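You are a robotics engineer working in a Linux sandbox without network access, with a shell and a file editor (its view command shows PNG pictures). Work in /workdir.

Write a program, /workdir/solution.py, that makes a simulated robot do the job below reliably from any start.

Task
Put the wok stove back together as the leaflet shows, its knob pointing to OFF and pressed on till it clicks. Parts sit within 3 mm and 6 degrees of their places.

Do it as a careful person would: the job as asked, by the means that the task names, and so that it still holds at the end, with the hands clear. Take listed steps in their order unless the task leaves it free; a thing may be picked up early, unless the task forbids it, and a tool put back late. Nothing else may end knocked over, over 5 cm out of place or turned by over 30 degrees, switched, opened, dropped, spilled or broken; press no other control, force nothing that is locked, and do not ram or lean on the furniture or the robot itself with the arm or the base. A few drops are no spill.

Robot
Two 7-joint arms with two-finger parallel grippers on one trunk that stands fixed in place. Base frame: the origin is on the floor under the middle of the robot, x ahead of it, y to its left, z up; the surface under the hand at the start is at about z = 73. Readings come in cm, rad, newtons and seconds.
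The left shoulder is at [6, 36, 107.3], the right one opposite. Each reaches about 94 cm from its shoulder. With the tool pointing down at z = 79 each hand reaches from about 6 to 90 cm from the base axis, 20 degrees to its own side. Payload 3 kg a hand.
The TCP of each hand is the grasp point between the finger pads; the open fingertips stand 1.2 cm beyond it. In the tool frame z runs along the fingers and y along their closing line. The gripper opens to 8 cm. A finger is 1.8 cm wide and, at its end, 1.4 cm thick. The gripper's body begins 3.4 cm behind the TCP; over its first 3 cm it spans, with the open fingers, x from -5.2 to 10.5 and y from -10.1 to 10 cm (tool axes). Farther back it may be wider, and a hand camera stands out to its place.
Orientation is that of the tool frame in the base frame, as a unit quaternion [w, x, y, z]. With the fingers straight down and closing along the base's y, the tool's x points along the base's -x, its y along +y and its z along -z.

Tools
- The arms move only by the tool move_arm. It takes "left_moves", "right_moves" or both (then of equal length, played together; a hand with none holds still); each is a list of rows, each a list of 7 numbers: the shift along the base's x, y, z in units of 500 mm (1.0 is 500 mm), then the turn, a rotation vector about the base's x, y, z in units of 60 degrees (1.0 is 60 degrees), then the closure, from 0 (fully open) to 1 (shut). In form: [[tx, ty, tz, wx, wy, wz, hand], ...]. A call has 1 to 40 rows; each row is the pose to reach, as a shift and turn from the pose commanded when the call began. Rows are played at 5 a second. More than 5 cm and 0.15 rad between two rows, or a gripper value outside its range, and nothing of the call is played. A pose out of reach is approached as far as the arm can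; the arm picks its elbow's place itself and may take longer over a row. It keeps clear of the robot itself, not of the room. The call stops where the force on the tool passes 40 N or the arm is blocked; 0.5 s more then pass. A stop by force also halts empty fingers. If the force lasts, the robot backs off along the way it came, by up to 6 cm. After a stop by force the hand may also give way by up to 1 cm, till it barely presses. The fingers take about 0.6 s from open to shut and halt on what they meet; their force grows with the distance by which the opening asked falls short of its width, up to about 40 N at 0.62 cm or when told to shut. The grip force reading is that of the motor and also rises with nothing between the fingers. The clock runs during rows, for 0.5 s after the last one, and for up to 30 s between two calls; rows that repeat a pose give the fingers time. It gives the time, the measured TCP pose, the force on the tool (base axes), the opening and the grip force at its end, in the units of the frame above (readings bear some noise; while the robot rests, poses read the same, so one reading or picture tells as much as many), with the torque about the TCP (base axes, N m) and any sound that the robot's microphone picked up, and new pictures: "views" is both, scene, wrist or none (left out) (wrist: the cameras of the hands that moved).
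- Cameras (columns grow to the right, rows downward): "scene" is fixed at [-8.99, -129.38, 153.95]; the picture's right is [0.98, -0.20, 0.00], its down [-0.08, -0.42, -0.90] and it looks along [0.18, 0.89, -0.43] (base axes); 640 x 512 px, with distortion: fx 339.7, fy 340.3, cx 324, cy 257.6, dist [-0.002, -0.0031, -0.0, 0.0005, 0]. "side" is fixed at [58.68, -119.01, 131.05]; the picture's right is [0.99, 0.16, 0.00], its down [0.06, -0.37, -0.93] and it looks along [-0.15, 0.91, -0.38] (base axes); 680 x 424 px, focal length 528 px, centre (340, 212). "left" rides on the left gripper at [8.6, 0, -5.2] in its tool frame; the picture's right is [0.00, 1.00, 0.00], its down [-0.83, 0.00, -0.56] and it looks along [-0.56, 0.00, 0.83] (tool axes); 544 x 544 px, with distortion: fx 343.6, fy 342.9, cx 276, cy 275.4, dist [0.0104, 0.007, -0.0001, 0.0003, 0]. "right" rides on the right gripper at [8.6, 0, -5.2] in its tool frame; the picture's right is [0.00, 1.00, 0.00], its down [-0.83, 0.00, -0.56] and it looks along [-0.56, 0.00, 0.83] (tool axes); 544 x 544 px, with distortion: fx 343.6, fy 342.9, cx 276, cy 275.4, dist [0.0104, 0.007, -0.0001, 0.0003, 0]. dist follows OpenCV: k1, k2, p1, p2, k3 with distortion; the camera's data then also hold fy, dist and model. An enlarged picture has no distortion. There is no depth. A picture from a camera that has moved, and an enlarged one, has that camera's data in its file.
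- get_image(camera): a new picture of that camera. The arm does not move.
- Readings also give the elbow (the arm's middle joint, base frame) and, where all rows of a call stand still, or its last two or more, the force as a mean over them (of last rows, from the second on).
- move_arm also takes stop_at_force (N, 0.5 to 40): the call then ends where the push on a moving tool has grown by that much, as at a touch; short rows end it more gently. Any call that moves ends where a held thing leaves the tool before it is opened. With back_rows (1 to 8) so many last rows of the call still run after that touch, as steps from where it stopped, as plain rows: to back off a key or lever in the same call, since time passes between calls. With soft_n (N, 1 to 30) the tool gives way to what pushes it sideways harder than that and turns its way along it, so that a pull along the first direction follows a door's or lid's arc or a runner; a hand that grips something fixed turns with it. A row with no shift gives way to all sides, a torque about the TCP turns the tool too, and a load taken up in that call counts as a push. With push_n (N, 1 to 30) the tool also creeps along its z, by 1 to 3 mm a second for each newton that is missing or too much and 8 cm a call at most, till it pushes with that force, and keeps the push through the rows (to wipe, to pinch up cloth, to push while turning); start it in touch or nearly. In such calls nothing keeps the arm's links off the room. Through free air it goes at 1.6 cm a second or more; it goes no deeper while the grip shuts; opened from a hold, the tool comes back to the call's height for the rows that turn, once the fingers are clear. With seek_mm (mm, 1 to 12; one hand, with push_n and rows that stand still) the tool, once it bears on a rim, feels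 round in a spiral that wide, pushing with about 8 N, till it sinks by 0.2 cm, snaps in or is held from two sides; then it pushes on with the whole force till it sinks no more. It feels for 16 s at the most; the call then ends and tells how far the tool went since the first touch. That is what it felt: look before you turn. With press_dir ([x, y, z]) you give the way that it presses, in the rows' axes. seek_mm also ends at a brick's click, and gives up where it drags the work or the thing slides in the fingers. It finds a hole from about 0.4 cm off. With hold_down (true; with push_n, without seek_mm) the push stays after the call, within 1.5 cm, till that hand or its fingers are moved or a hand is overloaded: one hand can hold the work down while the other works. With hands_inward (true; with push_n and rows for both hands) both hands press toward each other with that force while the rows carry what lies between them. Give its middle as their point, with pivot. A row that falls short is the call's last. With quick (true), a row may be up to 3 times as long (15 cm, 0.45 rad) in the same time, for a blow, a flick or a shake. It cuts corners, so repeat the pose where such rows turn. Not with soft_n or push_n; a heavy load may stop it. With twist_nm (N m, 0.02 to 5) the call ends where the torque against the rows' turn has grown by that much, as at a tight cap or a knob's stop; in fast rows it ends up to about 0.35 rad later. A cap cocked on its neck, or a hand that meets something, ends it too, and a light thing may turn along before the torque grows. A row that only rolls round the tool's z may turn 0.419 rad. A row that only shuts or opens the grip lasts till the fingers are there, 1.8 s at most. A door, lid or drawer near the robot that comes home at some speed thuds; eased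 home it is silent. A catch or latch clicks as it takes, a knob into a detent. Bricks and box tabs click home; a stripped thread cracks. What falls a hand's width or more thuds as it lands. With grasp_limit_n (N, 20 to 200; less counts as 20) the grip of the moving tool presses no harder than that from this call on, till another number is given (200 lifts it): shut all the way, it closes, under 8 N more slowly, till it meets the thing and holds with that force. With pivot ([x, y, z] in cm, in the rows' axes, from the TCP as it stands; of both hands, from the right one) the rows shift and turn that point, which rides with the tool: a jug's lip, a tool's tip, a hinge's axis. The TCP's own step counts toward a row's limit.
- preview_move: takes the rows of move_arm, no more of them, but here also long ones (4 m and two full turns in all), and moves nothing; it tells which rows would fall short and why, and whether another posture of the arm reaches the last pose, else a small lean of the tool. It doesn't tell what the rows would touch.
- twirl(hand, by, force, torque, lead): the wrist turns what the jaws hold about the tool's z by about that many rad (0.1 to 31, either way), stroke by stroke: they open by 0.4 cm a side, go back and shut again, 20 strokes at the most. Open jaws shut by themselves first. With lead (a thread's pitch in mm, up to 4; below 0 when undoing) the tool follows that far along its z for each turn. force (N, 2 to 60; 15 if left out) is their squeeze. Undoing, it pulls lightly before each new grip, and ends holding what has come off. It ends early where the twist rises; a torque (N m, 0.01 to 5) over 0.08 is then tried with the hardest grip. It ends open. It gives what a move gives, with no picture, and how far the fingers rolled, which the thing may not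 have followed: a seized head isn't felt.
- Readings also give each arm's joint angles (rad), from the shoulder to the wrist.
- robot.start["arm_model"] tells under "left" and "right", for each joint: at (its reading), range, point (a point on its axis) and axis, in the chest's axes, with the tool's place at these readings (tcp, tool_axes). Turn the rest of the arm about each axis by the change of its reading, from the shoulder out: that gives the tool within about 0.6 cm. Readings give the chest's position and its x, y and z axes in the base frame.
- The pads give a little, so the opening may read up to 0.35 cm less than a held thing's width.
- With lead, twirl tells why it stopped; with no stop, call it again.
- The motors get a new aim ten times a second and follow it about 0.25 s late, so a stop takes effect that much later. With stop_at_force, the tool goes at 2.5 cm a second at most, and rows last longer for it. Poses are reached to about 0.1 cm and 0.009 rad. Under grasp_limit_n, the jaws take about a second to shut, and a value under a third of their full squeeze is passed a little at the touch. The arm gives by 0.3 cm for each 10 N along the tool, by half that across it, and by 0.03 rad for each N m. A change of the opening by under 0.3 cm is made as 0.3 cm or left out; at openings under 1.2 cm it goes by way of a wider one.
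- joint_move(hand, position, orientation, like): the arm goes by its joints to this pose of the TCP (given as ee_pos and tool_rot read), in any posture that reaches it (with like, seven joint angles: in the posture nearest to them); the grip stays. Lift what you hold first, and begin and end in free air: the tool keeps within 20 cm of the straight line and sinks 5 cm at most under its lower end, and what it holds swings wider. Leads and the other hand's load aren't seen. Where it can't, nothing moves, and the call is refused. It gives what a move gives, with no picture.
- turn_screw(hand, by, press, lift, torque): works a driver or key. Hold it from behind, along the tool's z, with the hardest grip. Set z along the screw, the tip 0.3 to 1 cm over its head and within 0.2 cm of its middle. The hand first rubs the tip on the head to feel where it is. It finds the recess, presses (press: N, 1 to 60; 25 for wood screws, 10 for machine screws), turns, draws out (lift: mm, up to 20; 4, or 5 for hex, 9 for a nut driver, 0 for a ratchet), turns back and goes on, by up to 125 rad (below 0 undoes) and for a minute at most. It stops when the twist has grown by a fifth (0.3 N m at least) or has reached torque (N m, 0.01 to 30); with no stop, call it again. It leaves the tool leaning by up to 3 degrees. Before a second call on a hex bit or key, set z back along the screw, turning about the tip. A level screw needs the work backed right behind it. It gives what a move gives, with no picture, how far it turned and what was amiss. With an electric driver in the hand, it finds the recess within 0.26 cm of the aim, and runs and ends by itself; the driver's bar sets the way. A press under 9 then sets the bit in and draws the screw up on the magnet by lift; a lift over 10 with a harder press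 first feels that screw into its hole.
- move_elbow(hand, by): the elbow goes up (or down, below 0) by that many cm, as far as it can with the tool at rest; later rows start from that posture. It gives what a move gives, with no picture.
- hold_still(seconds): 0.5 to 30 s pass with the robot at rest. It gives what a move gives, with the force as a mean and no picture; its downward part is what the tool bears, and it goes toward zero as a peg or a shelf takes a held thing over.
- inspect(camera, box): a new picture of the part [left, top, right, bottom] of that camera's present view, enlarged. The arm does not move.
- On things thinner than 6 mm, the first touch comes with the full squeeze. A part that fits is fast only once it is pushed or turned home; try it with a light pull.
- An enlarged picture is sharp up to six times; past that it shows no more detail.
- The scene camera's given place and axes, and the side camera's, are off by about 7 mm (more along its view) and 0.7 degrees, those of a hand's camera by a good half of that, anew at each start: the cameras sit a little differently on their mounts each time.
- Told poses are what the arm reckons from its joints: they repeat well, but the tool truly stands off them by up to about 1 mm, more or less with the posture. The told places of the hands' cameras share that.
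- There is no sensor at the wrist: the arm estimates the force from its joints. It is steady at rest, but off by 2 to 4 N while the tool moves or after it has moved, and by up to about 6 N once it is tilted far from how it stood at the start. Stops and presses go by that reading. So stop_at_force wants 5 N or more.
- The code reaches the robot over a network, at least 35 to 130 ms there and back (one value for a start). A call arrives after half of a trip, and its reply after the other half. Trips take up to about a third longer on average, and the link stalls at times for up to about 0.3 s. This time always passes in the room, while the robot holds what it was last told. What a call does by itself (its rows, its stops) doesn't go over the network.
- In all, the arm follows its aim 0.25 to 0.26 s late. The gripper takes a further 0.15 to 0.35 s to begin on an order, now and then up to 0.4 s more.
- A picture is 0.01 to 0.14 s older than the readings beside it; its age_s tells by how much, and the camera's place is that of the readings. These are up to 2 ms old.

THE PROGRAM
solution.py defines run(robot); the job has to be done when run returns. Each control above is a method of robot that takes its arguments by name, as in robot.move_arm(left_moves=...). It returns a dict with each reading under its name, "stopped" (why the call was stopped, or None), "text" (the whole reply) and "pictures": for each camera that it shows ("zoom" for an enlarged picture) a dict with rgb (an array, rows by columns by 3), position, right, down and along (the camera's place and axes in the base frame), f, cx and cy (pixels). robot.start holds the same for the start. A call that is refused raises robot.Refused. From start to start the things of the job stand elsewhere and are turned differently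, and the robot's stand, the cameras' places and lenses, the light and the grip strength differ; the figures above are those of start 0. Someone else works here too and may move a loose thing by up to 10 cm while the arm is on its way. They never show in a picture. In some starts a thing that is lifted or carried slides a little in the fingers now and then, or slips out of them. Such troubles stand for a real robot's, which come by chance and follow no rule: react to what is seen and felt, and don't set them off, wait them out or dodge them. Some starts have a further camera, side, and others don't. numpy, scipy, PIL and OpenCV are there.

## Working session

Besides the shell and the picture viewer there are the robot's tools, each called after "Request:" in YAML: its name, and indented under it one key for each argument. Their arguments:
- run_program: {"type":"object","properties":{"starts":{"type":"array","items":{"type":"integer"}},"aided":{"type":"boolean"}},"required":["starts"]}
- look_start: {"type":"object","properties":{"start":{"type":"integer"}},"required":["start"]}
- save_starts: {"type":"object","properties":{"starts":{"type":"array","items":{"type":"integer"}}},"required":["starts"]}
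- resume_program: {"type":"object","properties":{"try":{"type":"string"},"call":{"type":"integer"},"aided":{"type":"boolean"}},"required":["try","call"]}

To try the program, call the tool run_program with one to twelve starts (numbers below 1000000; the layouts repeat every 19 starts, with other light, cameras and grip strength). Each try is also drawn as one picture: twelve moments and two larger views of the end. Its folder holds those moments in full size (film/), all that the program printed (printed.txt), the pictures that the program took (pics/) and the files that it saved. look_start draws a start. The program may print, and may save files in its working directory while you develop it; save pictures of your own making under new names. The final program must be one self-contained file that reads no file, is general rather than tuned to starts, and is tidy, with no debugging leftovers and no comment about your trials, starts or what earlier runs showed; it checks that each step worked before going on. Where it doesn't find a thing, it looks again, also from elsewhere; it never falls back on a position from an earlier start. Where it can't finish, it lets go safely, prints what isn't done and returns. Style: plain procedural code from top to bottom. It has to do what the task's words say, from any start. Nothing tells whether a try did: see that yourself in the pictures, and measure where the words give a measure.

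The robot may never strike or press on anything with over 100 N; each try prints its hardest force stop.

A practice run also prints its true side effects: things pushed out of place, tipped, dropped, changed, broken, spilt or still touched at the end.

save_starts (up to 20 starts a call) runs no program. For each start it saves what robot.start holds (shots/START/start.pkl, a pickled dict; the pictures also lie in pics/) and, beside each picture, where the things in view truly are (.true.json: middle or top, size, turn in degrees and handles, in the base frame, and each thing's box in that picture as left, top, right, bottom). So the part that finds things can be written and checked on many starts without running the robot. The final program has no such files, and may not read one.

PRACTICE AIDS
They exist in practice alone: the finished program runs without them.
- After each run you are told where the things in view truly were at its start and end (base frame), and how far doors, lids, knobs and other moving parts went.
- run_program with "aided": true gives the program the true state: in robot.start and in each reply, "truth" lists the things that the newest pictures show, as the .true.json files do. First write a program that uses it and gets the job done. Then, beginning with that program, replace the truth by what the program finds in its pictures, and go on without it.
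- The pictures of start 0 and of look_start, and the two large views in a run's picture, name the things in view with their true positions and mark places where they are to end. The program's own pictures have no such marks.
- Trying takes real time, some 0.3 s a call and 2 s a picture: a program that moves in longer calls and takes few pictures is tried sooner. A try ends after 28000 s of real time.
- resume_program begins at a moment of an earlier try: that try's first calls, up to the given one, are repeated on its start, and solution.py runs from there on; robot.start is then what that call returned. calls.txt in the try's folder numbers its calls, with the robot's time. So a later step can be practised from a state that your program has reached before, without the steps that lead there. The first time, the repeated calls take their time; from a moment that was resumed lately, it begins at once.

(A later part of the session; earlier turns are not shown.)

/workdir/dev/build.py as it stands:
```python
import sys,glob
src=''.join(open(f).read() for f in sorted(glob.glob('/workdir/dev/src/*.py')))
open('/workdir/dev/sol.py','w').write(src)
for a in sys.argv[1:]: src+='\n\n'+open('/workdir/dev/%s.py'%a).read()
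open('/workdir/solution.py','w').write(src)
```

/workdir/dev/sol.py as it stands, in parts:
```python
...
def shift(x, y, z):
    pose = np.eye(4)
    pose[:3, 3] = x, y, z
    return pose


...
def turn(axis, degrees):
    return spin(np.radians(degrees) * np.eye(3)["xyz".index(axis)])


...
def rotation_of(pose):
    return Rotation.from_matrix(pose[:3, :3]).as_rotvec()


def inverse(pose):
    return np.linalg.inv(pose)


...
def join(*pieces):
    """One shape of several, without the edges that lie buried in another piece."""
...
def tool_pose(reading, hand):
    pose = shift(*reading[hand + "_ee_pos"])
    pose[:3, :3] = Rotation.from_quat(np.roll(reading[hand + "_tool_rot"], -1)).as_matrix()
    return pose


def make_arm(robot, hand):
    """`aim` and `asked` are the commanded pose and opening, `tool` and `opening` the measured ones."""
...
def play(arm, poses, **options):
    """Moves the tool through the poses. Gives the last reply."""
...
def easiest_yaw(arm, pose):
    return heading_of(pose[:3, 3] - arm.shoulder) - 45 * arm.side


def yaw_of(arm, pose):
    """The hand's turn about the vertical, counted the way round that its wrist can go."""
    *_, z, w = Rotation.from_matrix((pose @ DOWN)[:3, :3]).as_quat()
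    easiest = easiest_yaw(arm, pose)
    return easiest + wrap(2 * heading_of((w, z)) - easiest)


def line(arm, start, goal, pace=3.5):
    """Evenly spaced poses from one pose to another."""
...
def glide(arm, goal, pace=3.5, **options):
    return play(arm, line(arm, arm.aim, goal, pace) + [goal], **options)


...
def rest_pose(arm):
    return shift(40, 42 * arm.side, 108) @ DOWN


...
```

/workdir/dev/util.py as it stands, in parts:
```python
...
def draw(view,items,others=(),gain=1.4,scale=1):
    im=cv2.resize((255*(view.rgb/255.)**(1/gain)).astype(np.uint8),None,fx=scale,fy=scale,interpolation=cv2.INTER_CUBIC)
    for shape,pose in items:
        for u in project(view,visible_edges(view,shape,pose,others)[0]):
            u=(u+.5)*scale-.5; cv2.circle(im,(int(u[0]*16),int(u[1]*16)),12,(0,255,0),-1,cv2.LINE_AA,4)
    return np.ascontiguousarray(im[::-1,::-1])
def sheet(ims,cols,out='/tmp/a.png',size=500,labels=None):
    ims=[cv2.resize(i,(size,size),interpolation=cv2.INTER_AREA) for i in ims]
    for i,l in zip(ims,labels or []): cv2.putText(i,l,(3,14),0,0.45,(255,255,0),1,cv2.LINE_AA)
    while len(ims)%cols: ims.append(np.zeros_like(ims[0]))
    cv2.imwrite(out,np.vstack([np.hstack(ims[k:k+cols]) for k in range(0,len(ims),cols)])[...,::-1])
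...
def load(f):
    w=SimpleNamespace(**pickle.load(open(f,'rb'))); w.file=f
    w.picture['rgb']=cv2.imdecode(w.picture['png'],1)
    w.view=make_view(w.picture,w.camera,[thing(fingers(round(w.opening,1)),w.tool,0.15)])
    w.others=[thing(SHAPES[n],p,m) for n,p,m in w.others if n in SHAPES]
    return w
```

```bash
cd /workdir; grep -v "stove \|missing\|press\|calibr\|rise" runs/033_start19/log.txt | sed -n '/DROPPED/,$p' | grep -v "measure.*OK.*moved \[ *-\?0\.[0-2][0-9]* *-\?0\.[0-2][0-9]* *-\?0\.[0-2][0-9]* *\]" | grep -v "lower short -\?0.[01]\|PICKED" | cut -c1-170
```

```text
[78 140s] DROPPED on purpose drip pan [69.64  9.31 87.12]
[83 149s] END rummage drip pan [  69.64    9.31 -170.    -30.  ] [71.58 13.1  79.4 ] t40.2 h70.7 39s
[83 149s] plan drip pan left w0.6 cost 0.2 yaw -165 lean 0 [-6.86 -3.96  1.8 ] reach 11.1 (0.2s)
[86 185s] plan drip pan left w0.6 cost 0.2 yaw -165 lean 0 [-6.86 -3.96  1.8 ] reach 11.3 (0.2s)
[89 190s]   measure drip pan [0.68, 0.68, 0.43] OK [71.65 13.13 79.5 ] t39.9 h72.0 moved [ 0.02 -0.    0.03] 0.4deg
[100 205s]   measure drip pan [0.67] OK [69.16 -1.86 83.9 ] t0.4 h56.9 moved [-0.    0.01 -0.  ] 0.3deg
[112 222s] SEATED drip pan [0.02 0.02 0.05] t0.2 h56.9
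[112 222s] plan burner base right w2.2 cost 0.0 yaw -0 lean 0 [0.  0.  4.3] reach 7.0 (0.0s)
[117 234s] plan burner base right w2.2 cost 0.0 yaw -0 lean 0 [0.  0.  4.3] reach 7.1 (0.0s)
[126 249s] DROPPED on purpose burner base [ 76.61 -19.59  89.14]
[131 258s]   measure burner base [0.64, 0.64, 0.43] OK [ 78.21 -22.12  74.21] t0.2 h52.5 moved [-0.02 -0.   -0.1 ] 0.3deg
[131 258s] END rummage burner base [ 76.61 -19.59 170.   -30.  ] [ 78.21 -22.12  74.21] t0.2 h52.5 17s
[131 258s] plan burner base right w2.2 cost 0.1 yaw 157 lean 0 [-0.   0.   4.3] reach 6.6 (0.0s)
[134 278s] plan burner base right w2.2 cost 0.0 yaw 157 lean 0 [-0.   0.   4.3] reach 6.5 (0.0s)
[137 283s]   measure burner base [0.71, 0.71, 0.23] OK [ 78.4  -22.05  74.28] t0.1 h51.6 moved [0.   0.02 0.01] 0.1deg
[144 295s]   measure burner base [0.71] OK [69.11 -1.88 84.87] t0.8 h51.8 moved [0.   0.05 0.02] 0.7deg
[160 313s] SEATED burner base [-0.08  0.02 -0.03] t0.1 h51.6
[160 313s] plan flame ring right w1.7 cost 0.8 yaw 150 lean 0 [-2.17 -3.76  1.92] reach 9.9 (0.5s)
[163 319s] plan flame ring right w1.7 cost 0.8 yaw 150 lean 0 [-2.17 -3.76  1.92] reach 10.0 (0.5s)
[172 336s] DROPPED on purpose flame ring [ 69.62 -15.8   90.69]
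[176 340s]   measure flame ring [0.76, 0.67] OK [81.08 -7.03 87.18] t101.2 h-0.1 moved [-0.14  0.36 -0.44] 2.1deg
[177 340s]   measure flame ring [0.76, 0.71] OK [ 71.33 -25.84  75.71] t17.5 h-57.0 moved [-0.32  0.21 -0.91] 177.6deg
[177 340s] END rummage flame ring [ 69.62 -15.8  170.   -30.  ] [ 71.33 -25.84  75.71] t17.5 h-57.0 17s
[177 340s] plan flame ring right w1.7 cost 0.9 yaw 154 lean 0 [ 2.17 -3.76  1.92] reach 10.2 (0.4s)
[180 362s]   measure flame ring [0.67, 0.67, 0.76] OK [ 71.91 -25.96  77.04] t162.0 h-57.3 moved [ 0.58 -0.12  1.33] 179.4deg
[180 362s] plan flame ring None
[180 362s] plan flame ring right w1.7 cost 0.0 yaw 154 lean 180 [ 2.17  3.76 -0.1 ] reach 10.0 (0.1s)
[183 369s]   measure flame ring [0.66, 0.67, 0.69] OK [ 71.56 -25.77  75.84] t18.0 h-57.1 moved [-0.35  0.19 -1.2 ] 179.9deg
[184 374s] STOP stopped in row 15 (right hand): the force on the tool passed its limit at 59 N (the readings are from after the stop); the commanded pose is now the measu
[185 375s] STOP stopped in row 2 (right hand): the force on the tool changed by as much as was asked; the commanded pose now lies on the row's line, as far along as the t
[186 376s] STOP stopped in row 3 (right hand): the force on the tool passed its limit at 55 N (the readings are from after the stop); the commanded pose is now the measur
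[186 376s] PICK FAILED flame ring None
[186 376s] plan flame ring right w1.7 cost 0.8 yaw 109 lean 0 [-1.12 -4.19  1.92] reach 11.9 (0.5s)
[189 382s]   measure flame ring [0.15, 0.72, 0.65] OK [ 71.97 -23.58  75.8 ] t18.2 h-55.3 moved [ 0.41  2.19 -0.04] 6.6deg
[189 382s] plan flame ring right w1.7 cost 0.8 yaw 111 lean 0 [-1.12 -4.19  1.92] reach 10.0 (0.4s)
[203 404s]   measure flame ring [0.68] OK [69.28 -1.91 85.6 ] t1.8 h-54.8 moved [-0.02  0.   -0.01] 0.2deg
[215 419s]   measure flame ring [0.76] OK [69.14 -2.06 83.62] t0.2 h-55.3 moved [ 0.06 -0.11 -0.3 ] 1.9deg
[215 419s] SEATED flame ring [-0.06 -0.08 -0.07] t0.2 h-55.4
[215 419s] plan ring cap right w2.4 cost 3.8 yaw 105 lean 0 [-4.05 -1.08  1.9 ] reach 25.6 (1.6s)
[218 425s]   measure ring cap [0.77] OK [ 63.98 -35.13  74.24] t0.1 h0.4 moved [0.06 0.35 0.14] 0.3deg
[218 425s] plan ring cap right w2.4 cost 2.8 yaw 105 lean 0 [-4.05 -1.08  1.45] reach 25.5 (1.5s)
[226 441s] SOUND heard thud
[227 442s] DROPPED on purpose ring cap [ 63.1  -16.28  90.19]
[231 448s] END rummage ring cap [ 63.1  -16.28 170.   -30.  ] [ 66.66 -21.82  75.71] t24.7 h33.1 18s
[231 448s] plan ring cap right w2.4 cost 8.3 yaw 109 lean 10 [-4.05  1.08  2.04] reach 23.1 (5.2s)
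[234 476s] plan ring cap right w2.4 cost 8.2 yaw 108 lean 10 [-4.05  1.08  2.04] reach 23.0 (5.6s)
[260 515s] SEATED ring cap [-0.06 -0.05 -0.05] t0.3 h47.9
[260 515s] plan burner crown right w4.1 cost 0.2 yaw 120 lean 0 [0.   0.   1.78] reach 16.7 (0.1s)
[263 520s]   measure burner crown [0.79] OK [ 67.73 -23.42  74.26] t0.2 h0.0 moved [-0.1   0.42  0.15] 0.5deg
[263 520s] plan burner crown right w4.1 cost 0.2 yaw 120 lean 0 [-0.    0.    1.78] reach 16.6 (0.1s)
[272 535s] DROPPED on purpose burner crown [ 68.6  -11.19  90.57]
[276 540s]   measure burner crown [0.59, 0.78, 0.8] OK [ 69.72 -22.26  74.28] t0.4 h130.2 moved [ 0.04  0.17 -1.34] 165.1deg
[276 540s] END rummage burner crown [ 68.6  -11.19 170.   -30.  ] [ 69.72 -22.26  74.28] t0.4 h130.2 10s
[276 540s] plan burner crown right w4.1 cost 0.7 yaw 100 lean 0 [0.   0.   1.78] reach 14.4 (0.2s)
[279 556s] plan burner crown right w4.1 cost 0.2 yaw 100 lean 0 [0.   0.   1.78] reach 14.3 (0.1s)
[293 575s]   measure burner crown [0.9] OK [69.3  -1.98 87.3 ] t2.0 h130.0 moved [0.04 0.02 0.  ] 0.1deg
[305 589s] SEATED burner crown [-0.07  0.01  0.02] t0.3 h129.8
[305 589s] plan centre cap right w4.7 cost 3.1 yaw 179 lean 10 [0.   0.   2.09] reach 36.8 (2.0s)
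[308 596s] plan centre cap right w4.7 cost 2.5 yaw 179 lean 10 [0.   0.   2.09] reach 36.8 (1.4s)
[311 601s]   measure centre cap [0.83] OK [ 49.08 -16.85  73.28] t13.0 h-1.4 moved [0.01 0.   0.05] 0.2deg
[316 611s] SOUND heard thud
[317 613s] DROPPED on purpose centre cap [ 53.77 -13.14  90.29]
[321 618s]   measure centre cap [0.85, 0.4] OK [43.93 -5.1  72.91] t0.7 h-117.0 moved [-0.35  0.42 -1.37] 6.7deg
[321 618s] END rummage centre cap [ 53.77 -13.14 170.   -30.  ] [43.93 -5.1  72.91] t0.7 h-117.0 8s
[321 618s] plan centre cap left w4.7 cost 1.5 yaw 3 lean 0 [-0.    0.    1.95] reach 23.1 (0.9s)
[326 639s]   measure centre cap [0.88, 0.48] OK [44.16 -5.1  73.07] t0.0 h-117.0 moved [0.23 0.   0.16] 0.8deg
[326 639s] plan centre cap left w4.7 cost 0.5 yaw 3 lean 0 [ 0.   -0.    1.45] reach 23.1 (0.2s)
[347 666s] STOP stopped in row 8 (left hand): the force on the tool changed by as much as was asked; the commanded pose now lies on the row's line, as far along as the to
[366 685s] SEATED centre cap [-0.01  0.01  0.01] t0.3 h-116.6
[366 685s] plan gas knob right w3.8 cost 1.4 yaw -17 lean 0 [-0.    0.    1.55] reach 37.3 (0.8s)
[370 695s]   measure gas knob [0.85] OK [ 46.96 -31.51  73.01] t0.4 h-87.1 moved [ 0.   -0.03  0.09] 0.4deg
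[370 695s] plan gas knob right w3.8 cost 1.2 yaw -17 lean 0 [0.   0.   1.55] reach 37.4 (0.5s)
[378 709s] SOUND heard thud
[379 711s] DROPPED on purpose gas knob [ 49.88 -22.04  85.71]
[384 719s]   measure gas knob [0.92, 0.61] OK [ 42.96 -24.18  75.23] t179.7 h131.2 moved [0.14 0.02 0.79] 4.3deg
[384 719s] END rummage gas knob [ 49.88 -22.04 170.   -30.  ] [ 42.96 -24.18  75.23] t179.7 h131.2 5s
[384 719s] plan gas knob None
[384 719s] plan gas knob right w3.8 cost 0.4 yaw 161 lean 180 [0.  0.  0.8] reach 39.4 (0.2s)
[387 733s] plan gas knob None
[387 733s] plan gas knob right w3.8 cost 0.0 yaw 161 lean 180 [-0.   0.   0.8] reach 39.2 (0.2s)
[390 742s]   measure gas knob [0.75, 0.43] OK [ 43.12 -24.14  75.33] t179.1 h131.0 moved [-0.02 -0.01 -0.  ] 0.4deg
[394 749s] BEGIN set_aside
[394 749s] BEGIN stand_on_board
[394 749s] END stand_on_board False
[394 749s] BEGIN hand_over right
[396 754s] plan gas knob left w3.8 cost 15.3 yaw -73 lean 30 [ 0.   -0.    1.84] reach 33.0 (6.9s)
[400 768s] plan gas knob left w3.8 cost 14.4 yaw -99 lean 20 [-0.   -0.    1.79] reach 38.0 (6.6s)
[403 781s]   measure gas knob [0.9, 0.65] OK [44.32 -1.89 94.66] t88.6 h-179.3 moved [-0.03  0.    0.05] 0.3deg
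[408 795s] END hand_over left
[408 795s] BEGIN stand_on_board
[412 808s] OPENING CHANGED 4.0 3.68 [ 55.24 -21.06  84.74] t174.6 h-7.4
[418 816s] END stand_on_board True
[418 816s] END set_aside None
[418 816s] plan gas knob right w3.8 cost 0.4 yaw -3 lean 0 [ 0.   -0.    1.55] reach 20.7 (0.5s)
[423 828s]   measure gas knob [0.0, 0.0, 0.0] NO [ 54.28 -20.9   82.8 ] t24.1 h29.0 moved [0. 0. 0.] 0.0deg
[423 828s] PICK FAILED gas knob None
[426 835s] END rummage gas knob [ 54.28 -20.9  170.   -30.  ] None 2s
[429 843s] END rummage gas knob [ 54.28 -20.9   20.   -15.  ] None 2s
[429 843s] survey (66, -22, 0, -15)
[431 847s] survey (48, -38, 0, -25)
[433 849s] survey (64, -1, 0, -15)
[435 852s] survey (42, 1, 0, -30)
[438 858s] survey (80, -12, 170, -35)
[442 868s] survey (72, -45, 60, -15)
[445 874s] survey (80, 12, -170, -35)
[450 883s]   measure gas knob [0.29, 0.54, 0.46] OK [ 94.36 -26.63  73.34] t23.2 h69.8 moved [ 0.31 -1.1   0.25] 23.2deg
[452 886s]   measure gas knob [0.37, 0.51, 0.5] NO [ 94.82 -25.19  73.38] t24.7 h69.4 moved [0.45 1.45 0.04] 1.6deg
[452 886s] survey (66, 22, 0, -15)
[455 894s] survey (48, 38, 0, -25)
[457 897s] survey (72, 45, -60, -15)
[462 907s] END rummage gas knob [ 66 -22   0 -15] None 2s
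[464 912s] END rummage gas knob [ 48 -38   0 -25] None 1s
[466 916s] END rummage gas knob [ 64  -1   0 -15] None 3s
[470 926s]   measure gas knob [0.25, 0.0, 0.22] NO [51.91 -4.44 76.1 ] t57.8 h9.5 moved [ 0.11  0.05 -0.04] 7.9deg
[471 926s]   measure gas knob [0.23, 0.0, 0.22] NO [52.34  0.57 76.31] t72.2 h22.1 moved [0.06 0.03 0.  ] 3.0deg
[472 926s]   measure gas knob [0.2, 0.67, 0.0] OK [55.51  1.19 76.27] t112.0 h-27.4 moved [ 1.63 -0.18 -1.14] 16.8deg
[473 926s]   measure gas knob [0.22, 0.28, 0.3] NO [57.8  -4.05 85.27] t118.8 h-0.7 moved [ 2.17 -1.72  1.29] 171.1deg
[473 926s] END rummage gas knob [ 42   1   0 -30] None 6s
[477 941s] END rummage gas knob [ 80 -12 170 -35] None 2s
[480 949s] END rummage gas knob [ 72 -45  60 -15] None 1s
[485 964s]   measure gas knob [0.91, 0.85] OK [83.46  3.41 79.81] t98.3 h-47.6 moved [-0.57 -0.01 -0.07] 1.4deg
[487 971s]   measure gas knob [0.33, 0.6, 0.55] OK [83.59  3.86 80.09] t103.4 h-54.0 moved [0.13 0.45 0.28] 5.1deg
[488 971s]   measure gas knob [0.55, 0.57, 0.45] OK [80.71  4.91 83.41] t80.8 h13.8 moved [-0.16  0.22 -1.23] 4.1deg
[488 971s] END rummage gas knob [  80   12 -170  -35] [80.71  4.91 83.41] t80.8 h13.8 7s
[488 971s] plan gas knob None
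[488 971s] plan gas knob None
[492 987s] cpu 267
```

```bash
cd /workdir && ls runs/033_start19/ | grep "^d\(39\|4[012]\)" | tr '\n' ' '; python3 - <<'E'
import sys; sys.path.insert(0,'dev')
from util import *
ims=[];lab=[]
for f in sorted(glob.glob('runs/033_start19/v40[03]*')+glob.glob('runs/033_start19/v42[4-9]_wide*')+glob.glob('runs/033_start19/v18[03]*')):
    w=load(f); lab.append(f[17:]); ims.append(draw(w.view,[]))
sheet(ims,3,size=420,labels=lab)
E
```

```text
d390_gas_knob.jpg d396_gas_knob.jpg d400_gas_knob.jpg d403_gas_knob.jpg d413_gas_knob.jpg d423_gas_knob.jpg 
```

View /tmp/a.png

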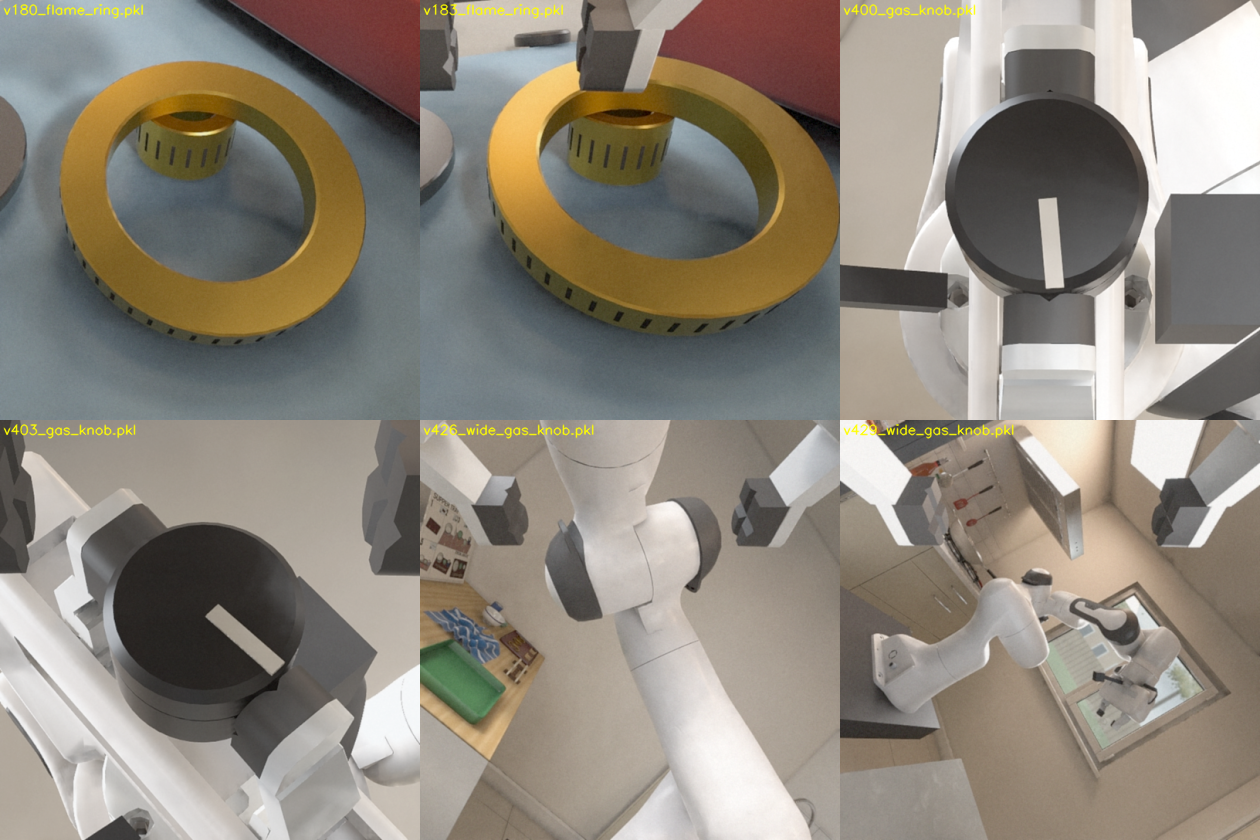

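```bash
cd /workdir && sed -n 394,414p runs/033_start19/calls.txt | tr '\n' ';'; cat > solution.py <<'E'
def run(robot):
    s=robot.start
    print(s['text'][:1500])
    print({k:s[k] for k in s if 'joint' in k})
E
```

```text
394 749.3 s move_arm;395 753.6 s move_arm;396 753.7 s inspect;397 762.9 s move_arm;398 767.5 s move_arm;399 768.5 s move_arm;400 768.5 s inspect;401 777.5 s move_arm;402 780.9 s move_arm;403 780.9 s inspect;404 782.3 s move_arm;405 784.7 s move_arm;406 790.6 s move_arm;407 792.2 s move_arm;408 795.2 s move_arm;409 797.8 s move_arm;410 798.5 s move_arm;411 805.5 s move_arm;412 807.6 s move_arm;413 807.7 s inspect;414 809.9 s move_arm;
```

Request:
resume_program:
  try: "033_start19"
  call: 410

```text
start 19: the program ran to its end; ended at 799 s after 0 calls; force stops 2, the hardest at 59 N; side effects: st knob is still touched; st cap was dropped, not set down; st ring cap was dropped, not set down; st crown was dropped, not set down; picture: runs/034_start19/film.png
truly, at the start (base frame, cm): drip pan middle [78.1, 34.7, 75.0], turned -81.0 degrees; burner base middle [77.8, -22.5, 76.5], turned -90.0 degrees; flame ring middle [77.8, -35.5, 74.9], turned -90.0 degrees; ring cap middle [63.8, -35.5, 74.9], turned -90.0 degrees; burner crown middle [67.7, -23.9, 75.5], turned -13.0 degrees; centre cap middle [49.0, -16.9, 74.0], turned 98.0 degrees; wok support middle [58.6, 34.0, 78.8], turned 0.0 degrees; wok support middle [58.6, 28.5, 78.8], turned 0.0 degrees; wok support middle [58.6, 23.0, 78.8], turned 0.0 degrees; wok support middle [58.6, 17.5, 78.8], turned 0.0 degrees; gas knob middle [46.9, -31.5, 74.2], turned 93.0 degrees; wok stove middle [67.9, -2.0, 78.6], turned -90.0 degrees; blue draining board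 middle [67.3, -2.0, 74.5], turned -90.0 degrees
truly, at the end (base frame, cm): drip pan middle [69.0, -1.9, 82.0], turned -93.0 degrees; burner base middle [69.1, -2.0, 83.6], turned -90.0 degrees; flame ring middle [69.1, -2.1, 84.3], turned 90.0 degrees; ring cap middle [69.1, -2.0, 85.0], turned -74.0 degrees; burner crown middle [69.0, -2.0, 85.5], turned 66.0 degrees; centre cap middle [69.1, -2.0, 86.9], turned 30.0 degrees; wok support middle [58.6, 34.0, 78.8], turned 0.0 degrees; wok support middle [58.6, 28.5, 78.8], turned 0.0 degrees; wok support middle [58.6, 23.0, 78.8], turned 0.0 degrees; wok support middle [58.6, 17.5, 78.8], turned 0.0 degrees; gas knob middle [44.3, -0.8, 94.9], turned -7.0 degrees; wok stove middle [67.9, -2.0, 78.6], turned -90.0 degrees; blue draining board middle [67.3, -2.0, 74.5], turned -90.0 degrees
clock: 798.5
left_ee_pos: [44.39, -0.11, 94.68]
left_tool_rot: [0.446, 0.629, 0.532, -0.349]
left_force: [-0.5, -2.7, 1.2]
left_moment: [0.28, 0.01, -0.01]
left_opening: 3.68
left_grip_force: 35.0
left_joint angles: [0.915, 0.119, -0.382, 2.492, 1.895, 1.005, -2.78]
left_elbow: [15.4, 28.89, 137.79]
right_ee_pos: [43.38, -18.16, 97.38]
right_tool_rot: [-0.595, 0.683, -0.423, 0.013]
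right_force: [1.6, 0.0, -1.1]
right_moment: [-0.08, 0.08, 0.23]
right_opening: 5.28
right_grip_force: 0.1
right_joint angles: [-1.529, 1.538, 1.56, 3.03, 0.506, -0.564, -3.035]
right_elbow: [15.63, -67.19, 108.29]
right hand out of reach, approached as far as the arm can: row 1 (row 1: joint 4, 6 at its end (1 is at the shoulder); short by 0.8 cm and 0.087 rad)
right joints allow a turn about the tool's z of: [5.061, -0.524]
chest position: [-0.01, -0.02, 107.3]
chest axes: [[1.0, 0.0, 0.0], [0.0, 1.0, 0.0], [0.0, 0.0, 1.0]]
stops so far: 2, the hardest at 59 N
{'left_joint angles': [0.915, 0.119, -0.382, 2.492, 1.895, 1.005, -2.78], 'right_joint angles': [-1.529, 1.538, 1.56, 3.03, 0.506, -0.564, -3.035], "right joints allow a turn about the tool's z of": [5.061, -0.524]}
```

```bash
cd /workdir/dev && cat > reachtest.py <<'E'
def run(robot):
    arms=[make_arm(robot,h) for h in('right','left')]
    print(np.round(robot.start['arm_model']['right']['range'],2).tolist())
    for a in arms: glide(a,rest_pose(a))
    a=arms[0]
    def rows(a,poses): return [[*map(float,(p - a.aim)[:3, 3] / 50), *map(float,rotation_of(p @ inverse(a.aim)) / np.radians(60)), 0] for p in poses]
    first=True
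    for x,z in((52,96),(58,100),(64,104)):
        out=[]
        for roll in range(-180,180,30):
            G=shift(x,0,z)@turn('x',90*a.side)@turn('z',roll)@turn('y',0)
            tw=yaw_of(a,G)-easiest_yaw(a,G)
            if abs(tw)>125: continue
            r=play(a,line(a,a.aim,G,4.5)+[G]); j=r[a.hand+'_joint angles']
            out.append('%d: %s e%d%s'%(tw,np.round(j,1).tolist(),r[a.hand+'_elbow'][2],' SHORT' if 'out of reach' in r['text'] else ''))
            R=rest_pose(a)
            r=robot.joint_move(hand=a.hand,position=R[:3,3].tolist(),orientation=[0,0,1,0],like=robot.start[a.hand+'_joint angles']); a.aim=R; a.tool=tool_pose(r,a.hand)
            if first: print(r['text'][-300:]); first=False
        print(x,z); print('\n'.join(out))
    r=glide(a,shift(60,0,0)@a.aim); print(a.tool[:3,3],r['stopped'],[k for k in r if 'reach' in k or 'short' in k]); r=glide(a,shift(-20,0,0)@a.aim); print(a.tool[:3,3])
E
python3 build.py reachtest
```

```text
(no output)
```

Request:
run_program:
  starts: [19]

```text
start 19: the program ran to its end; ended at 257 s after 67 calls; force stops 0; side effects: none; picture: runs/035_start19/film.png
truly, at the start (base frame, cm): drip pan middle [78.1, 34.7, 75.0], turned -81.0 degrees; burner base middle [77.8, -22.5, 76.5], turned -90.0 degrees; flame ring middle [77.8, -35.5, 74.9], turned -90.0 degrees; ring cap middle [63.8, -35.5, 74.9], turned -90.0 degrees; burner crown middle [67.7, -23.9, 75.5], turned -13.0 degrees; centre cap middle [49.0, -16.9, 74.0], turned 98.0 degrees; wok support middle [58.6, 34.0, 78.8], turned 0.0 degrees; wok support middle [58.6, 28.5, 78.8], turned 0.0 degrees; wok support middle [58.6, 23.0, 78.8], turned 0.0 degrees; wok support middle [58.6, 17.5, 78.8], turned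 0.0 degrees; gas knob middle [46.9, -31.5, 74.2], turned 93.0 degrees; wok stove middle [67.9, -2.0, 78.6], turned -90.0 degrees; blue draining board middle [67.3, -2.0, 74.5], turned -90.0 degrees
truly, at the end (base frame, cm): drip pan middle [78.1, 34.7, 75.0], turned -81.0 degrees; burner base middle [77.8, -22.5, 76.5], turned -90.0 degrees; flame ring middle [77.8, -35.5, 74.9], turned -90.0 degrees; ring cap middle [63.8, -35.5, 74.9], turned -90.0 degrees; burner crown middle [67.7, -23.9, 75.5], turned -13.0 degrees; centre cap middle [49.0, -16.9, 74.0], turned 98.0 degrees; wok support middle [58.6, 34.0, 78.8], turned 0.0 degrees; wok support middle [58.6, 28.5, 78.8], turned 0.0 degrees; wok support middle [58.6, 23.0, 78.8], turned 0.0 degrees; wok support middle [58.6, 17.5, 78.8], turned 0.0 degrees; gas knob middle [46.9, -31.5, 74.2], turned 93.0 degrees; stove leaflet middle [94.3, -32.0, 86.3], turned -90.0 degrees
truly, parts that move: third window handle turns from 0 (shut) to 90 (open) degrees: 0 at the start, 0 to 0 on the way, 0 at the end
[[-2.86, 2.86], [-1.73, 1.73], [-2.86, 2.86], [0.1, 3.04], [-2.86, 2.86], [-0.58, 3.12], [-3.65, 2.08]]

right_moment: [-0.02, 0.29, -0.19]
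right_opening: 8.0
right_grip_force: 0.0
right_joint angles: [0.021, -0.66, -0.18, 2.655, -0.115, 1.141, -0.079]
right_elbow: [-6.91, -37.79, 137.2]
chest position: [-0.02, -0.01, 107.3]
chest axes: [[1.0, -0.0001, 0.0], [0.0001, 1.0, -0.0001], [0.0, 0.0001, 1.0]]
52 96
-83: [0.7, 0.4, -0.4, 2.3, 2.0, 1.5, -1.1] e133
-113: [0.4, 0.4, -0.1, 2.3, 1.9, 1.4, -0.6] e133
96: [2.5, -1.6, -1.9, 1.8, -2.6, -0.6, -0.7] e104
66: [2.5, -1.6, -1.9, 1.8, -2.6, -0.6, -0.2] e104
36: [2.2, -1.7, -1.8, 2.4, -0.0, 0.1, -2.3] e101
6: [2.2, -1.7, -1.8, 2.4, -0.1, 0.2, -1.8] e101
-23: [2.3, -1.2, -1.8, 2.3, 1.2, 0.4, -2.1] e116
-53: [1.1, 0.5, -0.8, 2.3, 2.1, 1.7, -1.5] e132
58 100
-79: [0.6, 0.4, -0.3, 2.1, 1.9, 1.5, -0.9] e133
-109: [0.4, 0.4, -0.1, 2.1, 1.8, 1.4, -0.4] e133
100: [-0.4, -0.2, 0.8, 2.8, -0.1, -0.6, -1.4] e139 SHORT
70: [1.8, -0.4, -1.4, 2.8, 0.1, -0.6, -1.6] e136 SHORT
40: [2.2, -1.7, -1.7, 2.2, -0.2, 0.3, -2.1] e101
10: [2.2, -1.6, -1.7, 2.2, 0.1, 0.3, -1.8] e104
-19: [1.1, 0.6, -0.8, 2.1, 2.1, 1.7, -1.9] e131
-49: [0.6, 0.4, -0.3, 2.1, 1.9, 1.5, -1.5] e133
64 104
-76: [0.3, 0.5, -0.0, 1.9, 1.8, 1.4, -0.8] e132
-106: [0.2, 0.5, 0.1, 1.9, 1.8, 1.3, -0.3] e132
103: [2.6, -1.4, -1.8, 1.5, -2.9, -0.6, -0.2] e109 SHORT
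73: [2.3, -1.6, -1.6, 2.0, -0.0, 0.4, -2.6] e105
43: [2.3, -1.7, -1.6, 2.0, -0.3, 0.4, -2.0] e102
13: [2.3, -1.5, -1.6, 2.0, 0.2, 0.4, -1.8] e108
-16: [0.8, 0.5, -0.6, 1.9, 2.0, 1.6, -1.8] e131
-46: [0.5, 0.5, -0.2, 1.9, 1.8, 1.4, -1.3] e131
[ 83.24 -41.97 107.92] None ['right hand out of reach, approached as far as the arm can']
[ 63.21 -42.01 107.93]
```

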